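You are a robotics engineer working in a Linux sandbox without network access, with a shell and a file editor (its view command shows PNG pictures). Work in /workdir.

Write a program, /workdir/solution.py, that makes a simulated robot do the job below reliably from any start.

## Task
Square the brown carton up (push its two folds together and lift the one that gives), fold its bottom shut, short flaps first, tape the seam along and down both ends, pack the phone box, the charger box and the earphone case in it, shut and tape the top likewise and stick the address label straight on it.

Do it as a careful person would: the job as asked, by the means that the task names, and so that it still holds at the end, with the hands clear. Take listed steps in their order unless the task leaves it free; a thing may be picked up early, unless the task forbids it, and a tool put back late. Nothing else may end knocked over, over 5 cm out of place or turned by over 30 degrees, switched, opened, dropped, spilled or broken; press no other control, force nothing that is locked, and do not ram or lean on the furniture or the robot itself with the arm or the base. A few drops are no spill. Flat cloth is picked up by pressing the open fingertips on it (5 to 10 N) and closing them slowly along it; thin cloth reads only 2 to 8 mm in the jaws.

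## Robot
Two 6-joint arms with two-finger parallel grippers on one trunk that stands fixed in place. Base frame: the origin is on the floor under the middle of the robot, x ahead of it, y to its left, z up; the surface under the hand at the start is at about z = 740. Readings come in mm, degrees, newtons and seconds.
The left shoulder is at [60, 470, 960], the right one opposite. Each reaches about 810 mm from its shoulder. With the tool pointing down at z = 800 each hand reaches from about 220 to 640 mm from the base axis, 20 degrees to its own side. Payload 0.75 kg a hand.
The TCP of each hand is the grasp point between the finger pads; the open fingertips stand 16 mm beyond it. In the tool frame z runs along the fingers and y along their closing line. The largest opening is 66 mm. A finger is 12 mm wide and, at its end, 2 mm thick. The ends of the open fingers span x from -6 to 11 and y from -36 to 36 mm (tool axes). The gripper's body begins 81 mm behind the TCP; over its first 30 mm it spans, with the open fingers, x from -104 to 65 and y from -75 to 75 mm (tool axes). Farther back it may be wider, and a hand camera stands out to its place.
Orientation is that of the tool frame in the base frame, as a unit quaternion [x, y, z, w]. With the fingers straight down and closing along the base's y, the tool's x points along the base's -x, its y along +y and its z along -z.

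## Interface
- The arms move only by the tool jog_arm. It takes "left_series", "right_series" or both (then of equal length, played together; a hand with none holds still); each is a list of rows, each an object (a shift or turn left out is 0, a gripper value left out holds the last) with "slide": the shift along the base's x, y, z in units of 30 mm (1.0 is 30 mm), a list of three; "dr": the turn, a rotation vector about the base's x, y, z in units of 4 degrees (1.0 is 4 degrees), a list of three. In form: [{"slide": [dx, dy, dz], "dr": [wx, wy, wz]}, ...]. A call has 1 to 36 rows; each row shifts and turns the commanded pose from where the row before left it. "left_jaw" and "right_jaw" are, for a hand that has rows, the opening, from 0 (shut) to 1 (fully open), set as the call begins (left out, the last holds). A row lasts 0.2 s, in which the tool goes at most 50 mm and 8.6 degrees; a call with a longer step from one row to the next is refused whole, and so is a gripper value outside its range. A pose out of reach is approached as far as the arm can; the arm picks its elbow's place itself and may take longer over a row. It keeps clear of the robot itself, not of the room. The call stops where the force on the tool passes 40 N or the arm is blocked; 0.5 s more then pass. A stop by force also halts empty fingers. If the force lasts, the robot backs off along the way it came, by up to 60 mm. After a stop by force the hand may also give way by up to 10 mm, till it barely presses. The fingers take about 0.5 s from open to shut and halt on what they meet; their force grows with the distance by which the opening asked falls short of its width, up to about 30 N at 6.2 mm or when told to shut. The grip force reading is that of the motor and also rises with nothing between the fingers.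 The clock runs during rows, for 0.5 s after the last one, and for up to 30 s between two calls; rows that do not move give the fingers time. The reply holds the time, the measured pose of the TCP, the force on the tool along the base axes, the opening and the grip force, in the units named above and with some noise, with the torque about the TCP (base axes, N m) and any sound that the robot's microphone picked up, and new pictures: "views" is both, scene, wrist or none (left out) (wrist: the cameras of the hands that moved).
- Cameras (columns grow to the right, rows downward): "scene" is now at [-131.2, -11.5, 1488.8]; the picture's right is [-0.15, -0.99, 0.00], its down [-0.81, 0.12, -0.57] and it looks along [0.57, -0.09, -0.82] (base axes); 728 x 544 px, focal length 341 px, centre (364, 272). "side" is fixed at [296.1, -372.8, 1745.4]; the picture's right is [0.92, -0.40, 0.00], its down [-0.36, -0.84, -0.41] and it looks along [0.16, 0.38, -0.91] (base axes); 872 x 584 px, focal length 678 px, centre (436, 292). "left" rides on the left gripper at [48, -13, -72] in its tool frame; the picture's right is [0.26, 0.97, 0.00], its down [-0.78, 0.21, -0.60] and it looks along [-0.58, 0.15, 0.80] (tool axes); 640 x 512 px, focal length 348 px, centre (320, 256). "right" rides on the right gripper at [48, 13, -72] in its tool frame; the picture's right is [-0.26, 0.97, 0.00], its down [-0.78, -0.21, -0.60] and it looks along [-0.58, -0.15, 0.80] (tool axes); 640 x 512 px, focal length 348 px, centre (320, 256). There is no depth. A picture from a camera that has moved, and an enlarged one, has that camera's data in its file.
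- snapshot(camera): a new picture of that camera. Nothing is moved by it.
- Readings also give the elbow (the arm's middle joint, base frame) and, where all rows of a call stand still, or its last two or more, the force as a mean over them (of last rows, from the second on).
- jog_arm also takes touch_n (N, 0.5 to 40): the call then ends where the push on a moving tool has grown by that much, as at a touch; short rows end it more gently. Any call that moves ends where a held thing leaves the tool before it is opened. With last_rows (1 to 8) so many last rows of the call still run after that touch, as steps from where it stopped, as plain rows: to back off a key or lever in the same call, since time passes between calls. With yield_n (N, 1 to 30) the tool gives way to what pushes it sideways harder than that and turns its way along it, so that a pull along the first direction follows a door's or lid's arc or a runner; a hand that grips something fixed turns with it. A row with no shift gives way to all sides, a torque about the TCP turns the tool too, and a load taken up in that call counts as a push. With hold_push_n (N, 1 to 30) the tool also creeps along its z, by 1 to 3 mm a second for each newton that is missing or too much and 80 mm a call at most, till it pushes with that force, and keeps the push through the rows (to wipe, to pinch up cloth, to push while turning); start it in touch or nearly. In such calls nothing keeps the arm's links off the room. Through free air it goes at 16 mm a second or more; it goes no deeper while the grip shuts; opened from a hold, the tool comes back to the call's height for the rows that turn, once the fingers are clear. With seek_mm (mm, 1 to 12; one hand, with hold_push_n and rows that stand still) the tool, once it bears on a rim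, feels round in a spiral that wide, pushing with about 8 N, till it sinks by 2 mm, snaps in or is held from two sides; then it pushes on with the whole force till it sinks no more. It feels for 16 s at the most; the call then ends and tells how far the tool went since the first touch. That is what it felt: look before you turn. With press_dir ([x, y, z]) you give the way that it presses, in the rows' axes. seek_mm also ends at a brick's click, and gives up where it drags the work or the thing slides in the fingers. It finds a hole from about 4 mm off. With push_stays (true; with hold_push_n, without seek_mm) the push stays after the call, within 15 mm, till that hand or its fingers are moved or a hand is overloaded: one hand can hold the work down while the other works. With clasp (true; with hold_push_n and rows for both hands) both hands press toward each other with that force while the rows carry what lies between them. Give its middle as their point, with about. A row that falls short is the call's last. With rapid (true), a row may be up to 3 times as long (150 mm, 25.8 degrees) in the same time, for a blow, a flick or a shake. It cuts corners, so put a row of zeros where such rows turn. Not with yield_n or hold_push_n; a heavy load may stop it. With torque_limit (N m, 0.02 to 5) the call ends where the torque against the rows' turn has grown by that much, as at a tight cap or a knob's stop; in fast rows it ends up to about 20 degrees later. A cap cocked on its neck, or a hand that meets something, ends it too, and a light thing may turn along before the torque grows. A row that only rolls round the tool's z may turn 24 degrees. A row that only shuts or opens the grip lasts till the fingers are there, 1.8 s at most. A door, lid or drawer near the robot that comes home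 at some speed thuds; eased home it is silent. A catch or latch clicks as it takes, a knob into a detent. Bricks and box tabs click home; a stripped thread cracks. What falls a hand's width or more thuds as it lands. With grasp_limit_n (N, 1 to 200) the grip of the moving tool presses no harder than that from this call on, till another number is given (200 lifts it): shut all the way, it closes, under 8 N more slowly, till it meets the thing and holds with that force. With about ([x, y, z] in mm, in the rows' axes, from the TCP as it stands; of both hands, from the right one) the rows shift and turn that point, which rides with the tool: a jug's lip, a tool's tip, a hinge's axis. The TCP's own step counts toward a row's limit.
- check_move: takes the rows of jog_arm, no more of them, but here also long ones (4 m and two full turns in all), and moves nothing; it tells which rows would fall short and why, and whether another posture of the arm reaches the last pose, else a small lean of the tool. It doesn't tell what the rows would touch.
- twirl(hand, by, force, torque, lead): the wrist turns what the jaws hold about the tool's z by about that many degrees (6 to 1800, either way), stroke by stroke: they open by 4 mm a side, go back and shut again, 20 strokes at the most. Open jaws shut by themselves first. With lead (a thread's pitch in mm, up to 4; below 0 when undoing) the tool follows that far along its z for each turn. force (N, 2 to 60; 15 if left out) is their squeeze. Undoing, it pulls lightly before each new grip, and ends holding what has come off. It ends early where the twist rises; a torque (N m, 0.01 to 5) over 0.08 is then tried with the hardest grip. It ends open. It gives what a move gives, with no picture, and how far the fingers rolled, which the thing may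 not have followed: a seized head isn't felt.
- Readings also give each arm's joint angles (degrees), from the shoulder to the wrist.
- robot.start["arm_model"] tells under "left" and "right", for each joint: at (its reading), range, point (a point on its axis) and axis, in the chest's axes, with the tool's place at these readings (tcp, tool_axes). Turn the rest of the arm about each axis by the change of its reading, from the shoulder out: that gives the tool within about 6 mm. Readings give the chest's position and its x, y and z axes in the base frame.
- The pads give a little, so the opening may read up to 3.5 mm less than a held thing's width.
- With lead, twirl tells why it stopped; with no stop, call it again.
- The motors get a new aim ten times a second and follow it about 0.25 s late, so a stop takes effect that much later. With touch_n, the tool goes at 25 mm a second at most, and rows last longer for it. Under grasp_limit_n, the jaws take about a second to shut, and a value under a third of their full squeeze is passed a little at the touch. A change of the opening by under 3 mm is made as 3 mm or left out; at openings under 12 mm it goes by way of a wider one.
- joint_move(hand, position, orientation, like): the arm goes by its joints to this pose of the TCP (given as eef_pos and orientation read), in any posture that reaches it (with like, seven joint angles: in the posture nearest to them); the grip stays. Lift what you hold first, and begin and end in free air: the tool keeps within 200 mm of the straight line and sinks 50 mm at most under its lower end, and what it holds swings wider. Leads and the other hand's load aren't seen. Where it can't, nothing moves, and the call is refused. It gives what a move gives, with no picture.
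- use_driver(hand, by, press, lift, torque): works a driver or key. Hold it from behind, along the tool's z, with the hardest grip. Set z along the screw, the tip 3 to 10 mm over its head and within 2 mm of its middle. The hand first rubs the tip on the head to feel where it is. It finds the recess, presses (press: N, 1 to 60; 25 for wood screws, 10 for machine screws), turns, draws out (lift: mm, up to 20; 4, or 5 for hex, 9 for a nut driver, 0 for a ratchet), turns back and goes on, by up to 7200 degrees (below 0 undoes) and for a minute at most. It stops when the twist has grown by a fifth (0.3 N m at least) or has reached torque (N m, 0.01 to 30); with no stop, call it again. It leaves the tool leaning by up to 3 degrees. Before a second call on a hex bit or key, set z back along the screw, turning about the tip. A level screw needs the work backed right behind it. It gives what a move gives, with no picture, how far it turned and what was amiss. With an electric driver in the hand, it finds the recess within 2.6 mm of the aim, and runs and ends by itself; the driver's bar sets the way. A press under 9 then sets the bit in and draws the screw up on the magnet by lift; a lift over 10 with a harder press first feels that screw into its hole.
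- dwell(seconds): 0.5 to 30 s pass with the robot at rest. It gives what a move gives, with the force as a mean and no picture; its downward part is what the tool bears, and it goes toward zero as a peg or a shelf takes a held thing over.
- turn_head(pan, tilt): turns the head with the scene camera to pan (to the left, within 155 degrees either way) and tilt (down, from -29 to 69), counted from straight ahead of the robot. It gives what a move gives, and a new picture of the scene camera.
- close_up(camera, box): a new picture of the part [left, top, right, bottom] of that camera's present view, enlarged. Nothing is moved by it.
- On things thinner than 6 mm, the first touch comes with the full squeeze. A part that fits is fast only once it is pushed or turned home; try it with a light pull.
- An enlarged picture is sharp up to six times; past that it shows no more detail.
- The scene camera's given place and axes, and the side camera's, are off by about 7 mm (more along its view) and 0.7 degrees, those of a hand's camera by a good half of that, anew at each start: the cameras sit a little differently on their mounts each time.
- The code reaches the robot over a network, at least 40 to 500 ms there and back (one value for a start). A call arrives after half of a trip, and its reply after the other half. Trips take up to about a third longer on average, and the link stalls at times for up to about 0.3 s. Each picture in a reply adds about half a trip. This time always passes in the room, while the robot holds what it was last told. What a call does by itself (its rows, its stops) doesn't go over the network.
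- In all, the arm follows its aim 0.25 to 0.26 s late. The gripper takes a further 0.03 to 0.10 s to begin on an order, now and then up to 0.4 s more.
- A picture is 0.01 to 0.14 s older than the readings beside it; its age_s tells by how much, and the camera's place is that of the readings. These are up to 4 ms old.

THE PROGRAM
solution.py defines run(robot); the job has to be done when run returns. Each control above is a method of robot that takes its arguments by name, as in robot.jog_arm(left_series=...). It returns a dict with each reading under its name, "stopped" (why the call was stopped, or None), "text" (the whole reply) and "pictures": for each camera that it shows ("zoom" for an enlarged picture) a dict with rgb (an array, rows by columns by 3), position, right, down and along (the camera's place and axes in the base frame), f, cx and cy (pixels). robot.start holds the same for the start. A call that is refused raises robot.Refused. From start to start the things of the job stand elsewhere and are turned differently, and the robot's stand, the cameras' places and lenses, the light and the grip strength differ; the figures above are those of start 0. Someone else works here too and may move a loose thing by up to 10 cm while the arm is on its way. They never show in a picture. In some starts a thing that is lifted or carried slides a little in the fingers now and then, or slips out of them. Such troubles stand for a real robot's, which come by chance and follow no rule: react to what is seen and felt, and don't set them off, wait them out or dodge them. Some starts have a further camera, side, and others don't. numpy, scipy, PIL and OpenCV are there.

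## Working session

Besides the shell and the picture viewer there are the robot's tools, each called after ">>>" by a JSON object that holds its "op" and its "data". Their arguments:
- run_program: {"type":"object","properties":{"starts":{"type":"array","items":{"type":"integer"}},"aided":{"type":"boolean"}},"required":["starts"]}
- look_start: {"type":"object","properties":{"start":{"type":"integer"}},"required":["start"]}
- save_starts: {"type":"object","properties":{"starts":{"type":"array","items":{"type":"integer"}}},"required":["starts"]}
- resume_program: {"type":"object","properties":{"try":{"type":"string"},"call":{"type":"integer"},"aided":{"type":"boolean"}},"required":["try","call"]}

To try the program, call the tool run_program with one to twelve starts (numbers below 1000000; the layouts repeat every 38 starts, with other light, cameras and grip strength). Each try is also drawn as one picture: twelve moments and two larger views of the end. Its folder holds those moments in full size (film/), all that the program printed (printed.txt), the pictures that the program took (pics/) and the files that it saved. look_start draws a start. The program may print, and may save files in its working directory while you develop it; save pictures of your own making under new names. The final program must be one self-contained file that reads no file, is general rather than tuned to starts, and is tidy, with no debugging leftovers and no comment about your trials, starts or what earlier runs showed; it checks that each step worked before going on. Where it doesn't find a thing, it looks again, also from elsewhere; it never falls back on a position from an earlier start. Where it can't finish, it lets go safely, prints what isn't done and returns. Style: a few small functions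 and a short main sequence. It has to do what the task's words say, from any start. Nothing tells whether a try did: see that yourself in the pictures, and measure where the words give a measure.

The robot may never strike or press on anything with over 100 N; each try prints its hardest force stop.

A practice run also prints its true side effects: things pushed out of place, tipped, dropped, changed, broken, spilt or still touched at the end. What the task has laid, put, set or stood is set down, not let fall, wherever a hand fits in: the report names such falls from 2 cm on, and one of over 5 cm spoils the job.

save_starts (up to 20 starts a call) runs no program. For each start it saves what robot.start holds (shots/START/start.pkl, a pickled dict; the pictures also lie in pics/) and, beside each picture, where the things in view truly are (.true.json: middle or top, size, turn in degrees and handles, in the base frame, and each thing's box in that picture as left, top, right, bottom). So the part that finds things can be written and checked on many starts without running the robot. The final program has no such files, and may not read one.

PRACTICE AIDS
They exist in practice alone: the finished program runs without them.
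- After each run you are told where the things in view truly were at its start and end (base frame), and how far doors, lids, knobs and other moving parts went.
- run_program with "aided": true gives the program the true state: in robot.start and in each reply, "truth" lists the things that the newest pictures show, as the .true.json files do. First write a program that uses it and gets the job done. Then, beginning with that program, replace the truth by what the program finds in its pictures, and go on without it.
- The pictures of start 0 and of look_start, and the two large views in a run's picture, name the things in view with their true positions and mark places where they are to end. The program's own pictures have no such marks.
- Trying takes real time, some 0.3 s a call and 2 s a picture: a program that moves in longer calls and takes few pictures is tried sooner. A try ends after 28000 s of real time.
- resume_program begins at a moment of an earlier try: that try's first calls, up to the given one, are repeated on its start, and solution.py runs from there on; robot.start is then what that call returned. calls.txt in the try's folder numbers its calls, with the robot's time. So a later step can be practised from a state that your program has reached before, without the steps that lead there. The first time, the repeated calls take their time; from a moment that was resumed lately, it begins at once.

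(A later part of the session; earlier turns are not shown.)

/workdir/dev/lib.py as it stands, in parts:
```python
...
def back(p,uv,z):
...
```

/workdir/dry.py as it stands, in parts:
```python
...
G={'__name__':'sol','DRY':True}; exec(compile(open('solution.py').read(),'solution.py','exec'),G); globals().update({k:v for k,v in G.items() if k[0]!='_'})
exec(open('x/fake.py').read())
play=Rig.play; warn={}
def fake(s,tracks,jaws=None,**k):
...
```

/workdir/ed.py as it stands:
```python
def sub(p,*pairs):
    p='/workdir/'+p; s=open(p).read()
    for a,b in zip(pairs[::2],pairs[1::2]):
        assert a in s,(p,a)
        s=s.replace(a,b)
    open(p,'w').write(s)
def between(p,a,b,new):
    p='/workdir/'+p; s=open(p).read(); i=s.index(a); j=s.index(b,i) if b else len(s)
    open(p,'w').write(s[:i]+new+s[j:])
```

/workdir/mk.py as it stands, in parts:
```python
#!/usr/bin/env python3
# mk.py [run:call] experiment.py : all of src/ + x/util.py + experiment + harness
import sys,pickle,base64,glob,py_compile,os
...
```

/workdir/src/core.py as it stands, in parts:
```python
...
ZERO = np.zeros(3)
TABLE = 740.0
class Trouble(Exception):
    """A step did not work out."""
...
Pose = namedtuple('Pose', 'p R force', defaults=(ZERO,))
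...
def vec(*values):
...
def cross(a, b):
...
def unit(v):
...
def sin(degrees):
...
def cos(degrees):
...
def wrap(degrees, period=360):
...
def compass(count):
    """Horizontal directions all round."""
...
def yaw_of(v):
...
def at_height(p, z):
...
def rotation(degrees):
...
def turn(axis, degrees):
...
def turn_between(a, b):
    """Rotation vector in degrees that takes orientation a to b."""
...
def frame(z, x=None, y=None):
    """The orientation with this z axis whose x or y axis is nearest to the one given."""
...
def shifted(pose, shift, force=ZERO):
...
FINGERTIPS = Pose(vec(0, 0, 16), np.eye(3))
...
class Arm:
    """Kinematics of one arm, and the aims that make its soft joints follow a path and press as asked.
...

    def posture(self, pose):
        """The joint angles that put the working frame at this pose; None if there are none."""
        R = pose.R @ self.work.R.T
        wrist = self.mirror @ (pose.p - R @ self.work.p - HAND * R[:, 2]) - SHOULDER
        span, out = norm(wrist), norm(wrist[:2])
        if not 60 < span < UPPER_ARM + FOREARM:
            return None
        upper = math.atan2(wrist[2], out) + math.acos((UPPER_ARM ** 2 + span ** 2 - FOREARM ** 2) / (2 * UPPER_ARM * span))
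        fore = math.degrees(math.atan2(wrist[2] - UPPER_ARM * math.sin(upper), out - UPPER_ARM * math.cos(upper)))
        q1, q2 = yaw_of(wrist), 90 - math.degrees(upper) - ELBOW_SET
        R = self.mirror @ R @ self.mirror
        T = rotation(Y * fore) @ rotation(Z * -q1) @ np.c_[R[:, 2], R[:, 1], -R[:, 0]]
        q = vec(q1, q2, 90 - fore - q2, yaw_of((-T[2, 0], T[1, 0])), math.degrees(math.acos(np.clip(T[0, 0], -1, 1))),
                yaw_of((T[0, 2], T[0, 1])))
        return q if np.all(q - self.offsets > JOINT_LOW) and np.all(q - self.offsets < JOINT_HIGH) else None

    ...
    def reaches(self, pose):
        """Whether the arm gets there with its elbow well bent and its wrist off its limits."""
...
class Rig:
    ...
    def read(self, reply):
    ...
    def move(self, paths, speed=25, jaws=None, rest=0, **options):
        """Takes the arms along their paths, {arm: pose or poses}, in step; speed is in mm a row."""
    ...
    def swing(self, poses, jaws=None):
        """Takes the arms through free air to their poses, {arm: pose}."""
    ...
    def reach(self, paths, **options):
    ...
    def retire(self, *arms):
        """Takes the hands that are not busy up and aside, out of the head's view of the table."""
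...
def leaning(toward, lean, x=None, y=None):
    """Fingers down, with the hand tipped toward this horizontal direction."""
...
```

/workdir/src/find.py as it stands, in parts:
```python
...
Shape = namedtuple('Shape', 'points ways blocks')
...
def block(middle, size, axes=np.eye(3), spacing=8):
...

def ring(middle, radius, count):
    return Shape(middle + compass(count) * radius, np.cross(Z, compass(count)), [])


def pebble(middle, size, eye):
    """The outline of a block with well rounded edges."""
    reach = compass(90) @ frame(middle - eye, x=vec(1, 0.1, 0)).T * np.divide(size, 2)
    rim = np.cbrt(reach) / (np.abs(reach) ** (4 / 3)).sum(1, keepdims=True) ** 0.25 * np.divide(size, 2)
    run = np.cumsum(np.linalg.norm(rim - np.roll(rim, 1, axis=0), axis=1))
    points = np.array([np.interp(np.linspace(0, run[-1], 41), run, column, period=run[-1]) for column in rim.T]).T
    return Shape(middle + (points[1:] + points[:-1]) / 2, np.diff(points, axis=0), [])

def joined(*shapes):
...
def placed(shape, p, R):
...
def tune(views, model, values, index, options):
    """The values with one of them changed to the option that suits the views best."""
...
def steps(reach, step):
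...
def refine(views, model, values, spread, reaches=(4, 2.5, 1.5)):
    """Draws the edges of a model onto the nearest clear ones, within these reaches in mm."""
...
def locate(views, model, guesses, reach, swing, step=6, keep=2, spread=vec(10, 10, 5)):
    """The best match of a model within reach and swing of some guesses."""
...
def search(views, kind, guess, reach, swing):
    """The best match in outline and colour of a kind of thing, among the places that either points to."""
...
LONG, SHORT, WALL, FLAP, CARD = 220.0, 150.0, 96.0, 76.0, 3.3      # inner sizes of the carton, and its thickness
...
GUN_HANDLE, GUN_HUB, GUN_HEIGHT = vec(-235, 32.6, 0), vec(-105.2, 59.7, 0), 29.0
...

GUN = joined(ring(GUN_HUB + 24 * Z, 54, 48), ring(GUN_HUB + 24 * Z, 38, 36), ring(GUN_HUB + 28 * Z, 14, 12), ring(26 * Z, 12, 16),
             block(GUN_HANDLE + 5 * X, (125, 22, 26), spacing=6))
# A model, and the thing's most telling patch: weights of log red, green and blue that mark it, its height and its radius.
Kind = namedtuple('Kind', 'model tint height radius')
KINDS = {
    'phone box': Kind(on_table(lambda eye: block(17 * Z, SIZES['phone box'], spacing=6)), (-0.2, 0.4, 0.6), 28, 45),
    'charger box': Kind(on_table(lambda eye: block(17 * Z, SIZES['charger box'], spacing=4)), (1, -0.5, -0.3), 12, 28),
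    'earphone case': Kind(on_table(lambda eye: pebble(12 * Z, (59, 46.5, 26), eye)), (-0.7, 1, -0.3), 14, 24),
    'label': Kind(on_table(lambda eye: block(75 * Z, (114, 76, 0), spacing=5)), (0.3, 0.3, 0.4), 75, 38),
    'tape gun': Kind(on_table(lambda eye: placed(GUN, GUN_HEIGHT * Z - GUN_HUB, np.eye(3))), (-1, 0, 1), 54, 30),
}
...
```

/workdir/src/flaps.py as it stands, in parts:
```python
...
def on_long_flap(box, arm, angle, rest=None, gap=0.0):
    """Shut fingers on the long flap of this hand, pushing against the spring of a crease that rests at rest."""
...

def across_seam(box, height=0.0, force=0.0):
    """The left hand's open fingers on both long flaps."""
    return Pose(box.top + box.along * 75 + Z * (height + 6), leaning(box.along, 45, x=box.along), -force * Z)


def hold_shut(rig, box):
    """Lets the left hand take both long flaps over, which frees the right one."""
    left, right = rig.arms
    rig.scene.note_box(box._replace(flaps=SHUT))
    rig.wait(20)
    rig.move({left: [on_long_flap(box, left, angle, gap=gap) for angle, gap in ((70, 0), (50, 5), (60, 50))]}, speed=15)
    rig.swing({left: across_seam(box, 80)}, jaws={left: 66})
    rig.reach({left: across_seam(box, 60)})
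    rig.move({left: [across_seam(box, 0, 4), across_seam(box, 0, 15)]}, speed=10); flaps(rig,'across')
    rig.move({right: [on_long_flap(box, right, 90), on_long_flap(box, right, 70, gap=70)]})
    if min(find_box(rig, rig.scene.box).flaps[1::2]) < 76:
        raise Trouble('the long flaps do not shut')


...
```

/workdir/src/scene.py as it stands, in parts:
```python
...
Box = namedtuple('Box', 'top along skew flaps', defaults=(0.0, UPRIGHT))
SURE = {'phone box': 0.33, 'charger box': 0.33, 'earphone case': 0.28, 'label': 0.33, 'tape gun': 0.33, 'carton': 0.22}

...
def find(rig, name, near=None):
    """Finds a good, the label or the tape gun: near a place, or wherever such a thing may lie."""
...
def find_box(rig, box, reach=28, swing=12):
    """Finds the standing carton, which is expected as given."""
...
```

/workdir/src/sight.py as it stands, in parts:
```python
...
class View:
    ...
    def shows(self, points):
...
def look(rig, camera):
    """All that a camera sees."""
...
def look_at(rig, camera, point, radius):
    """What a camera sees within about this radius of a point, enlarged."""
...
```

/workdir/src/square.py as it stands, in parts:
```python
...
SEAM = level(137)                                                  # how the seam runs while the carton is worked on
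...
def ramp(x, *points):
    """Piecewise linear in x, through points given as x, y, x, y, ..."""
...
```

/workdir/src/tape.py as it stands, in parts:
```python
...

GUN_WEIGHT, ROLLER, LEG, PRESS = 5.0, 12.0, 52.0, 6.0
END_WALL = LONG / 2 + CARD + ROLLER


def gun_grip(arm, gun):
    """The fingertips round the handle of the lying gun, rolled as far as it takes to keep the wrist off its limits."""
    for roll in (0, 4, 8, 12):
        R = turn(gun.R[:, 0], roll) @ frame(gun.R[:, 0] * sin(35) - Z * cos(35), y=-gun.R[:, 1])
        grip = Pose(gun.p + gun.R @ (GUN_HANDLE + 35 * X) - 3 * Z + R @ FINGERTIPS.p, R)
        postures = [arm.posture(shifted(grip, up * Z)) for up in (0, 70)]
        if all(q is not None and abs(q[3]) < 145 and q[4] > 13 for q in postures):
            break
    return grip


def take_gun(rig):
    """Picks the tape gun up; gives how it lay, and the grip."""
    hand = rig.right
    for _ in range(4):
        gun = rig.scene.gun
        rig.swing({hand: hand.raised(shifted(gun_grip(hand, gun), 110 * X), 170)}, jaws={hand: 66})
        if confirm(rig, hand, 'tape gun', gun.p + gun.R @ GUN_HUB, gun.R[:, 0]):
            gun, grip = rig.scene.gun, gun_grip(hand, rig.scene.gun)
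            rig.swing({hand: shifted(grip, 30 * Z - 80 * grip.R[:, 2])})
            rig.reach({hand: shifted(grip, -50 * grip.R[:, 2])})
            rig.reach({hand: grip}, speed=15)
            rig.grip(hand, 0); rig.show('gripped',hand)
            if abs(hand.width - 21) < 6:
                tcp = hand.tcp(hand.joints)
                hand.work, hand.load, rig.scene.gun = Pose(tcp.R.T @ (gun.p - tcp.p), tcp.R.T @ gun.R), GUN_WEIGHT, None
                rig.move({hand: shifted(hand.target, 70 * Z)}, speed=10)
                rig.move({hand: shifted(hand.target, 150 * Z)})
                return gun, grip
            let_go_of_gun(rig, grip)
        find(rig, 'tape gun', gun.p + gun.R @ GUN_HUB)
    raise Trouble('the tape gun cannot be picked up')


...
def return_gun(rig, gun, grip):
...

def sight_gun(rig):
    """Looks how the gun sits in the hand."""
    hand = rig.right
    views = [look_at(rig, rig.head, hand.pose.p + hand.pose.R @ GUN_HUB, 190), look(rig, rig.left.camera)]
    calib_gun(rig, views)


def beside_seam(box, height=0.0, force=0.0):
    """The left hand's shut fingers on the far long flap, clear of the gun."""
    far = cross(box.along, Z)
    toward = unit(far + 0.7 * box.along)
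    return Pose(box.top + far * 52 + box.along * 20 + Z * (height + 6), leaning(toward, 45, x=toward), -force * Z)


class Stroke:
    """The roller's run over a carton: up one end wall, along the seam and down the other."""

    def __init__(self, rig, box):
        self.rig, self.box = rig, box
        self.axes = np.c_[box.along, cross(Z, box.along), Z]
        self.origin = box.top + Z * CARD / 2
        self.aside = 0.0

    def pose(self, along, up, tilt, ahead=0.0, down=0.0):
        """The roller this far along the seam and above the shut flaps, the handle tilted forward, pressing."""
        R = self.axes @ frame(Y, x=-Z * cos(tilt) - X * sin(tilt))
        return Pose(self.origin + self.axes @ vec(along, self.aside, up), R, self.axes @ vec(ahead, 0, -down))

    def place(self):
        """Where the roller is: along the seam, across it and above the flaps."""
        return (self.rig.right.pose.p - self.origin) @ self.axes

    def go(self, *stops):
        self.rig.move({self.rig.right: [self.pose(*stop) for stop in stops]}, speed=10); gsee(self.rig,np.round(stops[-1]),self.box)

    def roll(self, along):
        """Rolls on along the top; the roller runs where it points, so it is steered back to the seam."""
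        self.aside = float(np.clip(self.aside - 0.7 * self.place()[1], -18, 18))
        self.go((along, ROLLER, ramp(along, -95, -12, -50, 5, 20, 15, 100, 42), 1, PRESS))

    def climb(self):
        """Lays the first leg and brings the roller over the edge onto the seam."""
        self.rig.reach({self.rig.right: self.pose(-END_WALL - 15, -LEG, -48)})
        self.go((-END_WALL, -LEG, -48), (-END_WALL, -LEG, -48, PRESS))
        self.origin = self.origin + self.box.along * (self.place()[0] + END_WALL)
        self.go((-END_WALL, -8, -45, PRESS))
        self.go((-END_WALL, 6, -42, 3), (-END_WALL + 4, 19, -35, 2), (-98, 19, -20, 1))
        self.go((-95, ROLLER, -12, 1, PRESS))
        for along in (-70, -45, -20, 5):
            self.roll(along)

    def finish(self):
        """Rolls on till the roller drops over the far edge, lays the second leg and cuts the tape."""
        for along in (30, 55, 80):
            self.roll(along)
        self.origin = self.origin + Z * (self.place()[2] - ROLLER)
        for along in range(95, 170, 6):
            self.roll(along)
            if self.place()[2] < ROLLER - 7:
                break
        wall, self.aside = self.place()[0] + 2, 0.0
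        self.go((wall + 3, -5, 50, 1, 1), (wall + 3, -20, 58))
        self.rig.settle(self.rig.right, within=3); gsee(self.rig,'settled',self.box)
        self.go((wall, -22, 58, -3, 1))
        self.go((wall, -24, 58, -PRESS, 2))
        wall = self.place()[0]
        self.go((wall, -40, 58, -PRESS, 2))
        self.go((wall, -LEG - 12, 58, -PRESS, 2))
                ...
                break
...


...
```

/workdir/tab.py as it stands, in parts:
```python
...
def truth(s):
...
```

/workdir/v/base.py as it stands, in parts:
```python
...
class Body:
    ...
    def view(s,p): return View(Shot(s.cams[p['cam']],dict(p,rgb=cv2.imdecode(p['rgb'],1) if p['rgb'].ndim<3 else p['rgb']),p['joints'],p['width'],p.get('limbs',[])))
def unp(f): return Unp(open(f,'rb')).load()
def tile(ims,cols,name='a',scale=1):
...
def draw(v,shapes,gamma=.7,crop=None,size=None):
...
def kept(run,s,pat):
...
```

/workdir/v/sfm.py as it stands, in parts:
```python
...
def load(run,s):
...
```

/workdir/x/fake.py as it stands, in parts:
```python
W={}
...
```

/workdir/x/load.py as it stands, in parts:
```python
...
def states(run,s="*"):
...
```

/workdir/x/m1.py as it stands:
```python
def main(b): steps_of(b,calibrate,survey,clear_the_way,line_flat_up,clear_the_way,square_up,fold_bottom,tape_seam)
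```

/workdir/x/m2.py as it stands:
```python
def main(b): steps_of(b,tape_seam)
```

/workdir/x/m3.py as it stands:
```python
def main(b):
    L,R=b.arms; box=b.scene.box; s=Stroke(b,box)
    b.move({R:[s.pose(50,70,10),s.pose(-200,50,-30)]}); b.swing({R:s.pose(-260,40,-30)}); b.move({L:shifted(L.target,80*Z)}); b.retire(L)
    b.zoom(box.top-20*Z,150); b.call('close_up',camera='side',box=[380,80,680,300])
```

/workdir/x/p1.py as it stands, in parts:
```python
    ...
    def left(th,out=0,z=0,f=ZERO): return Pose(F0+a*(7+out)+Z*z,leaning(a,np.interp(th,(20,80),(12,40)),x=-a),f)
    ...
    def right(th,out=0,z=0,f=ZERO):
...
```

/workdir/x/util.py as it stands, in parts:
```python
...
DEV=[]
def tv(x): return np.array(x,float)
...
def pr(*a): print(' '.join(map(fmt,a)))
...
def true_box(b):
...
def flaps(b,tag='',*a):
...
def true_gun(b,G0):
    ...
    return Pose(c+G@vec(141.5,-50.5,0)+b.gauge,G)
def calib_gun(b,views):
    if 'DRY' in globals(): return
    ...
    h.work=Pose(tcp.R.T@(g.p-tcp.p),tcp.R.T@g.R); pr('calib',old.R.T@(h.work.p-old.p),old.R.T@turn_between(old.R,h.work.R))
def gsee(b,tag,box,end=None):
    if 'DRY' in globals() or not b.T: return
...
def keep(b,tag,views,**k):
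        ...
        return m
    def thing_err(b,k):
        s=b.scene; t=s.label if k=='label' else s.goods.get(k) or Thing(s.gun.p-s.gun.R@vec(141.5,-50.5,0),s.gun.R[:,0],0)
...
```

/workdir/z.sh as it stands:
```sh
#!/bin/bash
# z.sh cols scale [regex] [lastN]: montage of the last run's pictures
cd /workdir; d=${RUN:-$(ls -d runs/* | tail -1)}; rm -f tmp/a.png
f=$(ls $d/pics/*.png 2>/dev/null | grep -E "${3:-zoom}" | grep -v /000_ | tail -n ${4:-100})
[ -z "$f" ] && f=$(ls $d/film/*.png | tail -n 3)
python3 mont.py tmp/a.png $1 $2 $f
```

View /workdir/tmp/a.png

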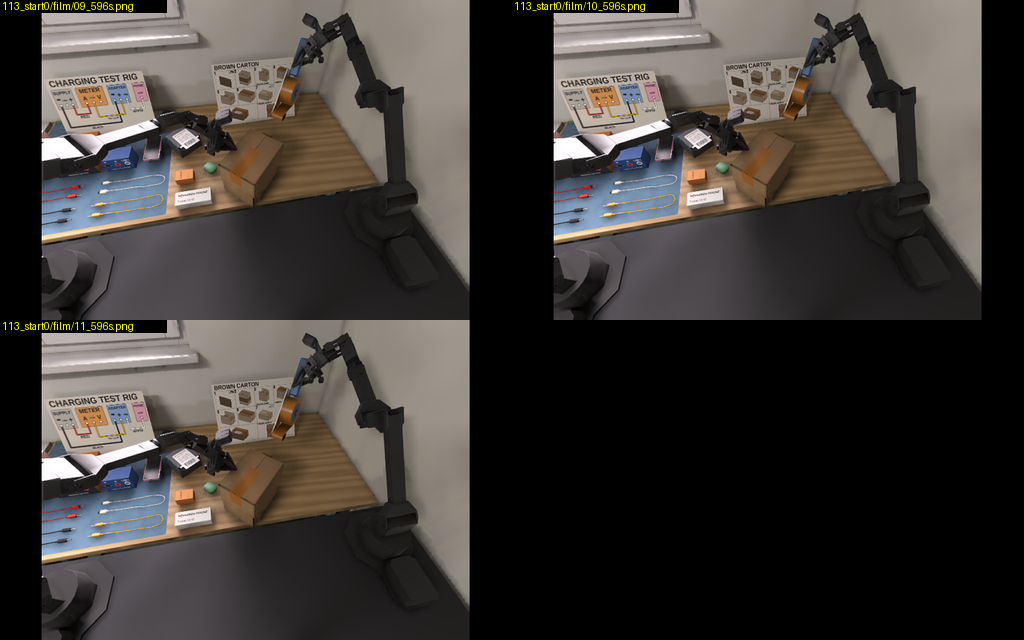

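```bash
cd /workdir && python3 -c "
import cv2
i=cv2.imread('runs/113_start0/film/11_596s.png'); print(i.shape); h,w=i.shape[:2]
cv2.imwrite('tmp/a.png',cv2.resize(i[int(h*.38):int(h*.68),int(w*.37):int(w*.62)],None,fx=4,fy=4,interpolation=cv2.INTER_CUBIC))"; ls runs/113_start0 runs/113_start0/film
```

```text
(400, 640, 3)
runs/113_start0:
calls.txt
film
film.png
printed.txt
rec.pkl
solution.py
state.pkl

runs/113_start0/film:
00_587s.png
01_587s.png
02_587s.png
03_587s.png
04_587s.png
05_587s.png
06_596s.png
07_596s.png
08_596s.png
09_596s.png
10_596s.png
11_596s.png
```

View /workdir/tmp/a.png

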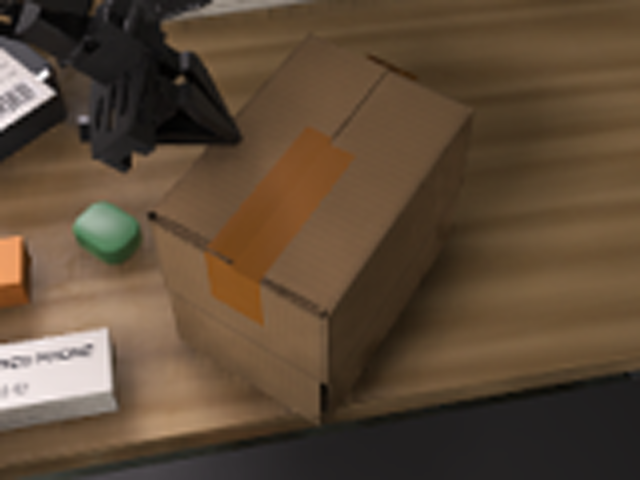

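```bash
cd /workdir
python3 - <<'E'
from ed import *
sub('src/find.py','''def ring(middle, radius, count):
    return Shape(middle + compass(count) * radius, np.cross(Z, compass(count)), [])
''','''def ring(middle, radius, count):
    return Shape(middle + compass(count) * radius, np.cross(Z, compass(count)), [])


def drum(middle, radius, width, eye, count):
    """The near face of a cylinder about z, the half of its far rim that shows, and its sides."""
    near, facing = Z * math.copysign(width / 2, eye[2] - middle[2]), turn(Z, yaw_of(eye - middle) - 90)
    rim = compass(count)[:count // 2] @ facing.T
    sides = [middle + facing[:, 0] * radius * side + near * part for side in (-1, 1) for part in np.linspace(-0.8, 0.8, 6)]
    return joined(ring(middle + near, radius, count), Shape(middle - near + rim * radius, np.cross(Z, rim), []), Shape(sides, 12 * [Z], []))
''')
between('src/find.py','GUN = joined(','# A model, and the thing','''def gun_shape(eye):
    return joined(drum(GUN_HUB, 54, 48, eye, 48), ring(GUN_HUB + 24 * Z, 38, 36), drum(ZERO, 12, 52, eye, 16),
                  block(GUN_HANDLE + 5 * X, (125, 22, 26), spacing=6))


''')
sub('src/find.py','placed(GUN, GUN_HEIGHT * Z - GUN_HUB, np.eye(3))','placed(gun_shape(eye - GUN_HEIGHT * Z + GUN_HUB), GUN_HEIGHT * Z - GUN_HUB, np.eye(3))')
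between('src/tape.py','def sight_gun','def beside_seam','''def slipped(gun, values):
    """The held gun's pose after it has turned about the place where it is gripped, and slid."""
    R = gun.R @ rotation(values[:3])
    return Pose(gun.p + gun.R @ (GUN_GRIP + values[3:]) - R @ GUN_GRIP, R)


def match_gun(views, gun):
    def model(values, eye):
        p, R, _ = slipped(gun, values)
        return placed(gun_shape((eye - p) @ R), p, R)

    values = np.zeros(6)
    for index, options in ((1, steps(30, 1)), (2, steps(6, 1)), (3, steps(24, 3)), (1, steps(30, 1))):
        values = tune(views, model, values, index, options)
    return refine(views, model, values, vec(2, 5, 3, 6, 2, 4))


def sight_gun(rig):
    """Looks how the gun sits in the hand: it droops as it is lifted, and may slide."""
    hand = rig.right
    for _ in range(3):
        views = [look_at(rig, rig.head, hand.pose.p + hand.pose.R @ GUN_HUB, 200), look(rig, rig.left.camera)]
        match = match_gun(views, hand.pose)
        if match.score > SURE['held gun']:
            hand.hold(slipped(hand.pose, match.values), GUN_WEIGHT)
            return
    raise Trouble('the tape gun is not in the hand')


''')
sub('src/tape.py','END_WALL = LONG','GUN_GRIP = GUN_HANDLE + 35 * X\nEND_WALL = LONG','gun.R @ (GUN_HANDLE + 35 * X)','gun.R @ GUN_GRIP',
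'''                tcp = hand.tcp(hand.joints)
                hand.work, hand.load, rig.scene.gun = Pose(tcp.R.T @ (gun.p - tcp.p), tcp.R.T @ gun.R), GUN_WEIGHT, None
''','''                hand.hold(gun, GUN_WEIGHT)
                rig.scene.gun = None
''')
sub('src/core.py','''    def posture(self, pose):''','''    def hold(self, pose, weight):
        """Makes the frame of a held thing, which is at this pose, the working frame."""
        p, R, _ = self.tcp(self.joints)
        self.work, self.load = Pose(R.T @ (pose.p - p), R.T @ pose.R), weight

    def posture(self, pose):''')
sub('src/scene.py',"'tape gun': 0.33,","'tape gun': 0.33, 'held gun': 0.15,")
E
cat > v/gn.py <<'E'
exec(open('/workdir/v/base.py').read())
ims=[]
for b,vs in kept(*sys.argv[1:3],'*_gun'):
    gun,g,tcp=b.args
    for use in (vs,vs[:1],vs[1:]):
        t=time.time(); m=match_gun(use,gun); f=slipped(gun,m.values); pr(b.name,len(use),m.values,m.score*100,'err',g.R.T@(f.p-g.p),g.R.T@turn_between(g.R,f.R),time.time()-t)
        if use is vs: ims+=[draw(v,[placed(gun_shape((v.p-f.p)@f.R),f.p,f.R)],crop=(g.p+g.R@GUN_HUB,150),size=480) for v in vs]
tile(ims[:4],2)
E
python3 v/gn.py 111 0; python3 - <<'E'
exec(open('/workdir/v/base.py').read())
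for s in (8,37,22,28,6,13,2,15):
    d=unp(f'/workdir/runs/106_start{s}/cal.pkl'); b=Body(d['errors']); out=[]
    for p in d['survey']:
        v=b.view(p)
        if v.shows(vec(520,-500,770)[None])[0]: m=search([v],KINDS['tape gun'],vec(520,-500,0),(170,170),50); out+=[m.values,m.score*100]
    pr(s,*out)
for b,vs in kept(111,0,'*ctape'): m=locate(vs,KINDS['tape gun'].model,[vec(*b.args[0][:2],yaw_of(b.args[1]))],(10,10),8,4,1); pr(m.values,m.score*100,b.args[0])
E
```

```text
111_0/v229_gun 2 [-1 17 -1 4 -1 2] 27 err [0 -2 -1] [1 0 -1] 2
111_0/v229_gun 1 [0 17 1 6 -2 1] 39 err [4 4 -2] [2 0 1] 0
111_0/v229_gun 1 [-1 17 -1 3 0 2] 17 err [0 0 -2] [1 0 -1] 0
111_0/v235_gun 2 [1 0 -1 3 2 1] 34 err [1 1 0] [0 0 -1] 2
111_0/v235_gun 1 [1 0 0 3 2 0] 43 err [1 3 0] [0 0 0] 0
111_0/v235_gun 1 [2 0 0 2 -2 0] 30 err [1 0 0] [1 0 0] 0
8 [526 -581 -5] 20 [440 -597 54] 6 [527 -582 -5] 46 [525 -584 -6] 24 [525 -580 10] 28
37 [466 -546 3] 18 [381 -557 50] 6 [467 -547 2] 46 [466 -550 2] 21 [471 -548 -23] 29
22 [487 -584 4] 13 [714 -358 29] 5 [487 -584 4] 48 [490 -582 3] 18 [488 -585 -33] 24
28 [523 -469 8] 25 [523 -469 8] 40 [523 -469 8] 42 [525 -461 7] 20 [523 -471 8] 44
6 [457 -438 6] 27 [457 -438 6] 41 [457 -438 6] 42 [455 -442 6] 23 [457 -438 6] 44
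13 [544 -486 16] 20 [544 -487 16] 41 [544 -487 16] 47 [544 -482 16] 27 [544 -487 16] 42
2 [530 -466 -1] 24 [530 -467 -1] 42 [530 -467 -1] 45 [530 -465 -2] 20 [531 -466 -1] 42
15 [512 -454 -5] 27 [513 -455 -6] 42 [513 -455 -6] 42 [512 -456 -7] 23 [513 -453 -6] 40
[558 -450 14] 39 [558 -450 769]
```

View /workdir/tmp/a.png

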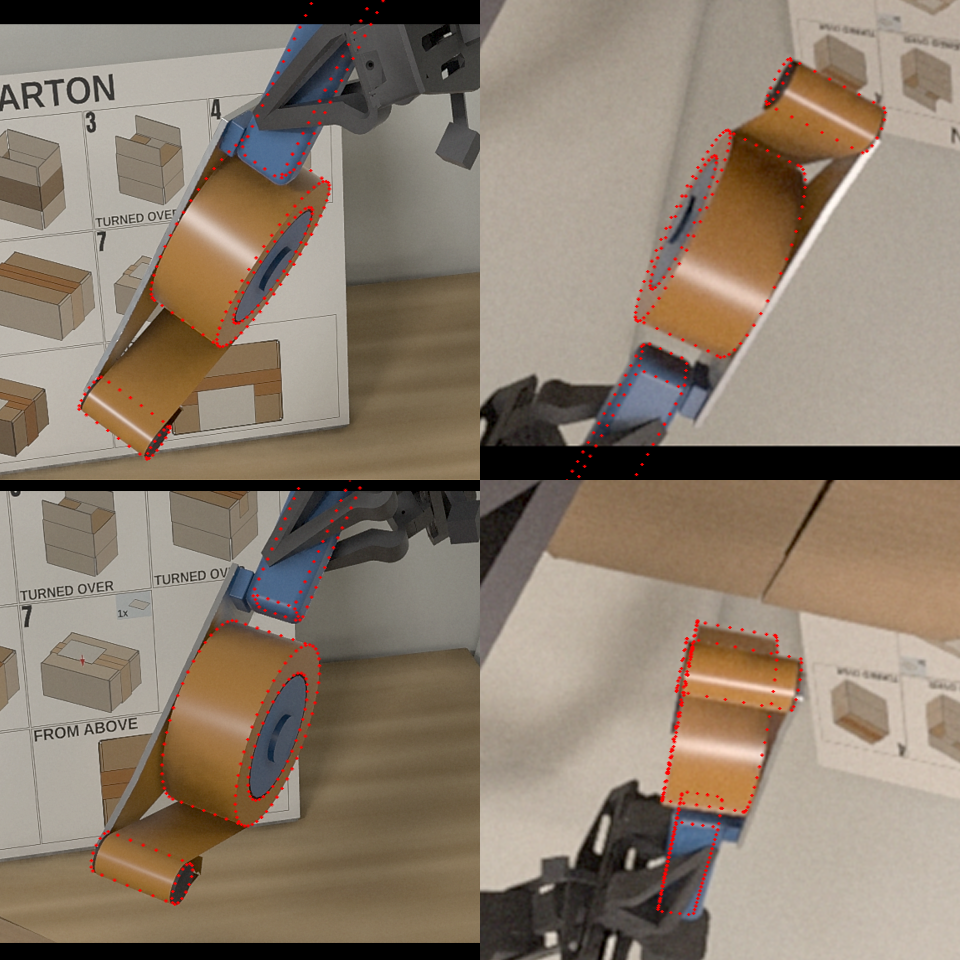

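```bash
cd /workdir && python3 - <<'E'
from ed import *
sub('src/scene.py',"'tape gun': 0.33, 'held gun': 0.15,","'tape gun': 0.3, 'held gun': 0.14,")
sub('src/tape.py','GUN_WEIGHT, ROLLER, LEG, PRESS = 5.0, 12.0, 52.0, 6.0','GUN_WEIGHT, ROLLER, LEG = 5.0, 12.0, 52.0')
between('src/tape.py','class Stroke',None,'''class Stroke:
    """The roller's run over a carton: up one end wall, along the seam and down the other. Tape that is laid is heard to rip."""

    def __init__(self, rig, box, press):
        self.rig, self.press = rig, press
        self.axes = np.c_[box.along, cross(Z, box.along), Z]
        self.origin = box.top + Z * CARD / 2
        self.aside, self.unbroken = 0.0, True

    def pose(self, along, up, tilt, ahead=0.0, down=0.0):
        """The roller this far along the seam and above the shut flaps, the handle tilted forward, pressing."""
        R = self.axes @ frame(Y, x=-Z * cos(tilt) - X * sin(tilt))
        return Pose(self.origin + self.axes @ vec(along, self.aside, up), R, self.axes @ vec(ahead, 0, -down))

    def place(self):
        """Where the roller is: along the seam, across it and above the flaps."""
        return (self.rig.right.pose.p - self.origin) @ self.axes

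    def go(self, *stops):
        """Moves through some stops; tells what was heard."""
        self.rig.heard.clear()
        self.rig.move({self.rig.right: [self.pose(*stop) for stop in stops]}, speed=10); gsee(self.rig,np.round(stops[-1]),self.rig.scene.box)
        return self.rig.heard

    def roll(self, along):
        """Rolls on along the top; the roller runs where it points, so it is steered back to the seam."""
        self.aside = float(np.clip(self.aside - 0.7 * self.place()[1], -18, 18))
        return self.go((along, ROLLER, ramp(along, -95, -25, -50, 0, 20, 15, 100, 42), 1, self.press))

    def lay(self, *places):
        for along in places:
            self.origin = self.origin + Z * 0.8 * (self.place()[2] - ROLLER)
            start, heard = self.place()[0], self.roll(along)
            self.unbroken &= 'snap' not in heard and ('rip' in heard or self.place()[0] < start + 20)

    def climb(self):
        """Lays the first leg, rolls over the edge and lays half of the seam."""
        press = 0.85 * self.press
        self.rig.reach({self.rig.right: [self.pose(-END_WALL - 35, -LEG, -48), self.pose(-END_WALL - 15, -LEG, -48)]})
        self.go((-END_WALL, -LEG, -48), (-END_WALL, -LEG, -48, press))
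        self.origin = self.origin + self.axes[:, 0] * (self.place()[0] + END_WALL)
        self.unbroken &= 'rip' in self.go((-END_WALL, -25, -44, press), (-END_WALL, -8, -35, press))
        wall = self.place()[0]
        for up in range(-2, 26, 3):
            self.go((-END_WALL, up, -35, ramp(up, -2, press, 4, 5)))
            if self.place()[0] > wall + 9:
                break
        self.lay(*(along for along in (-95, -70, -45, -20, 5) if along > self.place()[0]))

    def finish(self):
        """Rolls on till the roller drops over the far edge, lays the second leg and cuts the tape."""
        press = 0.85 * self.press
        self.lay(30, 55, 80, 95)
        for along in range(101, 170, 6):
            self.roll(along)
            if self.place()[2] < ROLLER - 7:
                break
        wall, self.aside = self.place()[0] + 2, 0.0
        self.go((wall + 3, 0, 50, 1, 1), (wall + 2, -12, 58))
        self.go((wall, -12, 58, -press))
        wall = self.place()[0]
        self.unbroken &= 'rip' in self.go((wall, -LEG, 58, -press))
        for tilt in range(48, 30, -4):
            if 'snap' in self.go((wall, -LEG, tilt, -press)):
                break
        self.go((wall + 10, -LEG, tilt), (wall + 35, -LEG, 45), (wall + 40, 40, 45), (wall, 50, 30))


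def tape_seam(rig):
    """Tapes the seam that the left hand holds shut, and lays the gun back."""
    (left, right), box = rig.arms, rig.scene.box
    gun, grip = take_gun(rig)
    for press in (9, 11, 12):
        stroke = Stroke(rig, box, press)
        rig.swing({right: stroke.pose(-175, 40, -35)})
        if press > 9:
            press_on(rig, across_seam, box, 66)
        sight_gun(rig)
        rig.move({right: stroke.pose(-165, 30, -48)})
        sight_gun(rig)
        stroke.climb()
        press_on(rig, beside_seam, box, 0)
        stroke.finish()
        if stroke.unbroken:
            break
    rig.move({left: shifted(left.target, 80 * Z)})
    rig.retire(left)
    return_gun(rig, gun, grip)
    if not stroke.unbroken or min(find_box(rig, box).flaps[1::2]) < 80:
        raise Trouble('the tape does not stick')
''')
between('src/tape.py','def beside_seam','class Stroke','''def beside_seam(box):
    """The left hand's shut fingers on the far long flap, clear of the gun."""
    far = cross(box.along, Z)
    toward = unit(far + 0.7 * box.along)
    return Pose(box.top + far * 52 + box.along * 20 + 6 * Z, leaning(toward, 45, x=toward))


''')
sub('src/tape.py','press_on(rig, across_seam, box, 66)','press_on(rig, across_seam(box), 66)','press_on(rig, beside_seam, box, 0)','press_on(rig, beside_seam(box), 0)')
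between('src/flaps.py','def across_seam','def hold_shut','''def across_seam(box):
    """The left hand's open fingers on both long flaps."""
    return Pose(box.top + box.along * 75 + 6 * Z, leaning(box.along, 45, x=box.along))


def press_on(rig, pose, opening):
    """Takes the left hand off where it is, and holds the flaps down with it at this pose."""
    left = rig.left
    rig.move({left: [shifted(left.target, ZERO), shifted(left.target, 30 * Z)]}, speed=15)
    rig.swing({left: shifted(pose, 75 * Z)}, jaws={left: opening})
    rig.reach({left: shifted(pose, 60 * Z)})
    rig.move({left: [shifted(pose, ZERO, -4 * Z), shifted(pose, ZERO, -15 * Z)]}, speed=10)


''')
between('src/flaps.py',"    rig.move({left: [on_long_flap(box, left, angle, gap=gap)","    rig.move({right: [on_long_flap(box, right, 90)","""    rig.move({left: [on_long_flap(box, left, angle, gap=gap) for angle, gap in ((70, 0), (50, 5), (55, 25))]}, speed=15)
    press_on(rig, across_seam(box), 66); flaps(rig,'across')
""")
sub('x/util.py',"    def thing_err(","""    @hook
    def _match_gun(old,views,gun):
        m=old(views,gun); b=DEV[0]; e=[]
        if b.T:
            f=slipped(gun,m.values); g=true_gun(b,f.R); c,t,_=true_box(b); R=turn(Z,wrap(yaw_of(b.scene.box.along)-yaw_of(t))); g=Pose(at_height(b.scene.box.top,TABLE)+R@(g.p-b.gauge-c),R@g.R); e=['e',g.R.T@(f.p-g.p)]
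            keep(b,'gun',views,args=(gun,g,0))
        pr(b.n,'gun',m.values,m.score*100,*e); return m
    def thing_err(""")
between('x/util.py','def calib_gun','def gsee','')
open('x/fake.py','a').write('''@stub
def _sight_gun(b):
    if W.get('work') is not b.right.work: b.right.hold(slipped(b.right.pose,vec(0,W.get('droop',17),0,0,0,0)),5); W['work']=b.right.work
@hook
def _Stroke(old,*a):
    s=old(*a); go=s.go
    s.place=lambda: (lambda p:p+X*20*(-2<p[2]<10 and p[0]<0)-Z*10*(p[0]>118))((s.rig.right.pose.p-s.origin)@s.axes)
    s.go=lambda *st:(go(*st),['rip'])[1]
    return s
''')
E
./mk.py x/m1.py && ./dry.py 0 19 8; ./mk.py 111:222 x/m3.py | tail -1; sed -n 211,224p runs/111_start0/calls.txt | tr '\n' ' '
```

```text
dry 25 Trouble('the right hand cannot reach [255.   3. 936.]') solve:195 < move:315 < go:1646 < finish:1690 < tape_seam:1707 178 (r tape_seam 33/78/60) (r climb 39/86/58)
dry 0 Trouble('the right hand cannot reach [255.   3. 924.]') solve:195 < move:315 < go:1646 < finish:1690 < tape_seam:1707 175 (r tape_seam 37/74/54) (r climb 43/81/53) (r <lambda> 43/93/71)
dry 19 Trouble('the right hand cannot reach [ 536. -210.  948.]') solve:195 < move:315 < tape_seam:1703 132 (l push_short_flaps 44/58/10)
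dry 8 Trouble('the right hand cannot reach [255.   3. 924.]') solve:195 < move:315 < go:1646 < finish:1690 < tape_seam:1707 188 (r tape_seam 37/74/54) (r climb 43/81/53) (r <lambda> 43/93/71)
runs/111_start0 222
211 505.5 s jog_arm 212 505.6 s snapshot 213 509.3 s jog_arm 214 510.5 s jog_arm 215 511.6 s jog_arm 216 513.0 s jog_arm 217 513.9 s jog_arm 218 514.7 s jog_arm 219 515.5 s jog_arm 220 517.4 s jog_arm 221 519.6 s jog_arm 222 521.4 s jog_arm 223 527.3 s jog_arm 224 528.9 s jog_arm 
```

```bash
cd /workdir && cat > tmp/reach.py <<'E'
exec(open('/workdir/x/load.py').read())
sys.path.insert(0,'/workdir'); from tab import truth
class B: pass
b=B(); b.right=R=Arm('right')
P=[(-175,40,-35),(-165,30,-48),(-150,30,-30),(-160,-52,-48),(-125,-8,-35),(-95,12,-25),(-50,12,0),(20,12,15),(100,12,42),(128,-12,58),(125,-52,32),(165,-52,45),(165,30,45),(150,25,58),(125,30,30)]
print(*[p for p in P])
for eff in (30,40,52,60):
  for x,z in ((372,912),(403,912),(372,838)):
    s=Stroke(b,Box(vec(x,-106 if z>900 else -87,z),SEAM),9)
    G=frame(X*sin(eff)-Z*cos(eff),y=-Y); R.work=Pose(G.T@-GUN_GRIP,G.T)
    Q=[R.posture(s.pose(*p)) for p in P]
    print(eff,x,z,*['--' if q is None else f'{q[2]:.0f}' for q in Q],'q5',round(min(q[4] for q in Q if q is not None)),round(max(q[4] for q in Q if q is not None)),'q46',round(max(abs(q[[3,5]]).max() for q in Q if q is not None)))
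R.work=FINGERTIPS
for ang in (15,22,28,35):
    out=[]
    for n in range(38):
        T=truth(n)
        if 'blue tape gun' not in T: continue
        g=T['blue tape gun']; G=turn(Z,g['yaw']); gun=Pose(tv(g['centre'])+G@vec(141.5,-50.5,0),G)
        H=frame(G[:,0]*sin(ang)-Z*cos(ang),y=-G[:,1]); p=Pose(gun.p+G@GUN_GRIP-3*Z+H@FINGERTIPS.p,H)
        for up in(0,70): q=R.posture(shifted(p,up*Z)); out.append(np.full(6,np.nan) if q is None else q)
    out=np.array(out); print(ang,np.isnan(out[:,0]).sum(),np.nanmin(out,0).round(),np.nanmax(out,0).round(),(out[:,4]<13).sum())
E
python3 tmp/reach.py
```

```text
(-175, 40, -35) (-165, 30, -48) (-150, 30, -30) (-160, -52, -48) (-125, -8, -35) (-95, 12, -25) (-50, 12, 0) (20, 12, 15) (100, 12, 42) (128, -12, 58) (125, -52, 32) (165, -52, 45) (165, 30, 45) (150, 25, 58) (125, 30, 30)
30 372 912 74 73 83 81 91 97 106 105 88 77 96 79 69 67 86 q5 25 77 q46 79
30 403 912 63 61 74 70 82 89 101 102 88 78 96 80 70 69 85 q5 27 74 q46 80
30 372 838 83 80 92 83 97 105 115 112 91 75 97 78 72 67 91 q5 11 75 q46 83
40 372 912 61 59 72 69 81 87 97 96 77 64 87 67 54 51 75 q5 39 88 q46 71
40 403 912 46 43 61 56 71 79 92 93 77 66 86 68 55 53 74 q5 41 85 q46 72
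40 372 838 73 68 82 73 88 96 107 104 81 62 89 67 58 51 81 q5 25 85 q46 72
52 372 912 38 34 55 52 66 74 85 84 61 43 73 48 -- -- 58 q5 57 98 q46 65
52 403 912 -- -- 38 29 53 64 79 80 60 45 72 50 -- -- 57 q5 59 94 q46 65
52 372 838 56 49 69 58 76 85 96 93 66 41 76 48 33 -- 67 q5 43 95 q46 65
60 372 912 -- -- 38 34 55 63 76 74 47 -- 63 -- -- -- 43 q5 69 100 q46 54
60 403 912 -- -- -- -- 36 51 69 70 46 -- 61 29 -- -- 41 q5 71 100 q46 53
60 372 838 41 29 57 44 66 76 88 85 54 -- 67 -- -- -- 55 q5 55 100 q46 55
15 0 [-19.   8. 114.   4.  17. 134.] [ -1.  28. 131.  23.  34. 170.] 0
22 0 [-21.   6. 119.   8.   9.  94.] [ -2.  26. 135.  61.  25. 165.] 6
28 0 [-22.   5. 124.  16.   4.  49.] [ -4.  26. 139. 110.  18. 157.] 5
35 0 [-24.   6. 129.  62.   6.  20.] [ -5.  26. 142. 152.  22. 111.] 4
```

```bash
cd /workdir && python3 - <<'E'
from ed import *
between('src/tape.py','def gun_grip','def take_gun','''def gun_grip(arm, gun, lean):
    """The fingertips round the handle of the lying gun, rolled as far as it takes to keep the wrist off its limits."""
    for roll, extra in product((0, 4, 8, 12), (0, -3, 3)):
        R = turn(gun.R[:, 0], roll) @ frame(gun.R[:, 0] * sin(lean + extra) - Z * cos(lean + extra), y=-gun.R[:, 1])
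        grip = Pose(gun.p + gun.R @ GUN_GRIP - 3 * Z + R @ FINGERTIPS.p, R)
        if arm.reaches(grip) and arm.reaches(shifted(grip, 70 * Z)):
            break
    return grip


''')
sub('src/tape.py','def take_gun(rig):','def take_gun(rig, lean):','gun_grip(hand, gun), 110','gun_grip(hand, gun, lean), 110','gun_grip(hand, rig.scene.gun)','gun_grip(hand, rig.scene.gun, lean)',
'gun, grip = take_gun(rig)','gun, grip = take_gun(rig, ramp(box.top[2] - TABLE, WALL, 26, WALL + FLAP, 20))',
'stroke.pose(-175, 40, -35)','stroke.pose(-150, 45, -20)','stroke.pose(-165, 30, -48)','stroke.pose(-152, 30, -32)',
'[self.pose(-END_WALL - 35, -LEG, -48), self.pose(-END_WALL - 15, -LEG, -48)]','[self.pose(-END_WALL - 27, -LEG, -40), self.pose(-END_WALL - 15, -LEG, -46)]',
'(-END_WALL, -LEG, -48), (-END_WALL, -LEG, -48, press)','(-END_WALL, -LEG, -46), (-END_WALL, -LEG, -46, press)',
'(wall + 35, -LEG, 45), (wall + 40, 40, 45), (wall, 50, 30)','(wall + 30, -LEG, 42), (wall + 28, 0, 42), (wall + 12, 35, 28)')
sub('x/fake.py',"W.get('droop',17)","float(os.environ.get('DROOP',17))")
E
./mk.py x/m1.py && ./dry.py 0 19 8 13 37; DROOP=25 ./dry.py 0 19;  ./mk.py 110: x/m2.py
```

```text
dry 25 ok 186
dry 0 ok 186 (r take_gun 116/32/165)
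dry 19 ok 173 (l push_short_flaps 44/58/10) (r take_gun 116/32/165)
dry 8 ok 199 (r take_gun 116/32/165)
dry 13 ok 173 (r take_gun 116/32/165)
dry 37 ok 191 (r take_gun 116/32/165)
dry 0 ok 186 (r take_gun 116/32/165)
dry 19 ok 173 (l push_short_flaps 44/58/10) (r take_gun 116/32/165)
dry 25 ok 258
runs/110_start0 210
```

>>> {"op": "resume_program", "data": {"try": "110_start0", "call": 210, "aided": true}}

```text
start 0: the program ran to its end; ended at 533 s after 21 calls; force stops 0; side effects: post carton back bottom is still touched; post carton front bottom is still touched; post gun is still touched; picture: runs/114_start0/film.png
truly, at the start (base frame, mm): phone box middle [328.0, 123.0, 757.0], turned -90.0 degrees; brown carton inside top [450.0, -99.0, 818.0], turned -128.0 degrees; charger box middle [413.0, 190.0, 757.0], turned -1.0 degrees; earphone case middle [442.0, 81.0, 752.0], turned -47.0 degrees; address label middle [587.0, 176.0, 815.0], turned -54.0 degrees; brown carton back bottom flap middle [323.0, -190.0, 751.0], turned to 0.0 degrees (shut 90.0, open 0.0); brown carton back wall middle [391.0, -243.0, 751.0], turned to 178.0 degrees (shut 90.0, open 0.0); brown carton front bottom flap middle [415.0, -72.0, 742.0], turned to 0.0 degrees (shut 90.0, open 0.0); brown carton left bottom flap middle [440.0, -47.0, 748.0], turned to 0.0 degrees (shut 90.0, open 0.0); brown carton left wall middle [505.0, -98.0, 748.0], turned to 2.0 degrees (shut 90.0, open 0.0); brown carton back top flap middle [459.0, -296.0, 751.0], turned to 0.0 degrees (shut 90.0, open 0.0); brown carton front top flap middle [551.0, -178.0, 742.0], turned to 0.0 degrees (shut 90.0, open 0.0); brown carton left top flap middle [570.0, -148.0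, 748.0], turned to 0.0 degrees (shut 90.0, open 0.0); yellow test lead middle [325.0, 386.0, 743.0]; label feeder middle [608.0, 192.0, 777.0], turned -54.0 degrees; white test lead middle [430.0, 389.0, 742.0]
truly, at the end (base frame, mm): brown carton middle [414.0, -42.0, 864.0], turned 138.0 degrees; phone box middle [300.0, 153.0, 757.0], turned -90.0 degrees; brown carton inside top [363.0, -100.0, 906.0], turned 138.0 degrees; charger box middle [413.0, 190.0, 757.0], turned -1.0 degrees; earphone case middle [442.0, 81.0, 752.0], turned -47.0 degrees; address label middle [587.0, 176.0, 815.0], turned -54.0 degrees; brown carton right bottom flap middle [304.0, -49.0, 905.0], turned to 95.2 degrees (shut 90.0, open 0.0); brown carton right wall middle [277.0, -23.0, 864.0], turned to 87.4 degrees (shut 90.0, open 0.0); brown carton back bottom flap middle [332.0, -124.0, 912.0], turned to 90.4 degrees (shut 90.0, open 0.0); blue tape gun middle [563.0, -235.0, 1090.0], turned 76.0 degrees; brown carton front bottom flap middle [389.0, -71.0, 912.0], turned to 90.4 degrees (shut 90.0, open 0.0); brown carton back wall middle [307.0, -152.0, 864.0], turned to 92.6 degrees (shut 90.0, open 0.0); brown carton right top flap middle [277.0, -23.0, 781.0], turned to 0.0 degrees (shut 90.0, open 0.0); brown carton left bottom flap middle [416.0, -145.0, 907.0], turned to 91.6 degrees (shut 90.0, open 0.0); brown carton back top flap middle [308.0, -151.0, 778.0], turned to 2.4 degrees (shut 90.0, open 0.0); brown carton left wall middle [444.0, -172.0, 864.0], turned to 87.4 degrees (shut 90.0, open 0.0)
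truly, parts that move: brown carton back bottom flap turns from 90 (shut) to 0 (open) degrees: 0 at the start, 0 to 90.5 on the way, 90.4 at the end; brown carton back wall turns from 90 (shut) to 0 (open) degrees: 178 at the start, 92.6 to 178 on the way, 92.6 at the end; brown carton front bottom flap turns from 90 (shut) to 0 (open) degrees: 0 at the start, 0 to 90.4 on the way, 90.4 at the end; brown carton left bottom flap turns from 90 (shut) to 0 (open) degrees: 0 at the start, 0 to 91.6 on the way, 91.6 at the end; brown carton left wall turns from 90 (shut) to 0 (open) degrees: 2 at the start, 2 to 87.4 on the way, 87.4 at the end; brown carton back top flap turns from 90 (shut) to 0 (open) degrees: 0 at the start, 0 to 2.4 on the way, 2.4 at the end; brown carton front top flap turns from 90 (shut) to 0 (open) degrees: 0 at the start, 0 to 0 on the way, 0 at the end; brown carton left top flap turns from 90 (shut) to 0 (open) degrees: 0 at the start, 0 to 0 on the way, 0 at the end
== 210 tape_seam 498s
212 confirm tape r True [-18 -4 -2] 40
  222 gripped r [475 -499 750] lag [3 1 1] [5 0 -1] 22
227 gun [1 4 3 24 1 -1] 5 e [-8 6 109]
229 gun [1 3 2 24 1 -1] 5 e [-7 3 107]
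231 gun [0 4 -6 6 1 -1] 5 e [-28 -24 96]
FAIL 231 Trouble('the tape gun is not in the hand') sight_gun:1614 < tape_seam:1701 < main:1934
  231 end l [311 -57 919] lag [2 2 -1] [0 0 24] 66 r [471 -207 968] lag [3 -5 -10] [-8 -2 -5] 22
```

```bash
cd /workdir && ./z.sh 2 0.7 . 2; python3 - <<'E'
exec(open('/workdir/v/base.py').read())
for b,vs in kept(114,0,'227_gun'):
    gun,g,_=b.args; pr(gun.R.T@turn_between(gun.R,g.R), gun.R.T@(g.p+g.R@GUN_GRIP-gun.p-gun.R@GUN_GRIP))
S=states(114)
for n in range(219,227):
    if n in S: t=S[n]['T']['blue tape gun']; print(n,t['centre'],t['tilt'],t['yaw'],S[n]['right'].width,S[n]['r']['right_grip_force'],S[n]['right'].pose.p.round())
S=states(111)
for n in range(219,225):
    if n in S: t=S[n]['T']['blue tape gun']; print(n,t['centre'],t['tilt'],t['yaw'],S[n]['right'].width,S[n]['r']['right_grip_force'],S[n]['right'].pose.p.round())
E
```

```text
[-2 33 1] [4 -1 0]
219 [532.0, -454.0, 769.0] 0 16.0 65.7 0.1 [ 479. -498.  751.]
220 [532.0, -454.0, 769.0] 0 16.0 65.7 0.0 [ 476. -498.  749.]
221 [532.0, -454.0, 769.0] 0 16.0 65.7 0.0 [ 475. -499.  750.]
222 [531.0, -454.0, 769.0] 0 16.0 21.6 29.4 [ 674. -483.  769.]
223 [537.0, -455.0, 821.0] 22 16.0 21.9 30.1 [ 680. -486.  845.]
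224 [535.0, -453.0, 962.0] 33 17.0 21.6 29.8 [ 681. -481.  999.]
225 [562.0, -235.0, 1088.0] 123 76.0 21.6 29.8 [ 471. -207.  968.]
226 [563.0, -235.0, 1089.0] 123 76.0 21.6 29.8 [ 471. -207.  968.]
219 [532.0, -454.0, 769.0] 0 16.0 65.7 0.1 [ 483. -500.  752.]
220 [532.0, -454.0, 769.0] 0 17.0 21.6 30.1 [ 675. -483.  769.]
221 [535.0, -457.0, 825.0] 17 16.0 21.6 29.8 [ 677. -483.  843.]
222 [537.0, -461.0, 980.0] 16 15.0 21.6 29.9 [ 677. -488. 1001.]
223 [594.0, -289.0, 1058.0] 105 106.0 21.6 30.1 [ 501. -241.  960.]
224 [534.0, -235.0, 1094.0] 108 79.0 21.6 29.8 [ 473. -212.  964.]
```

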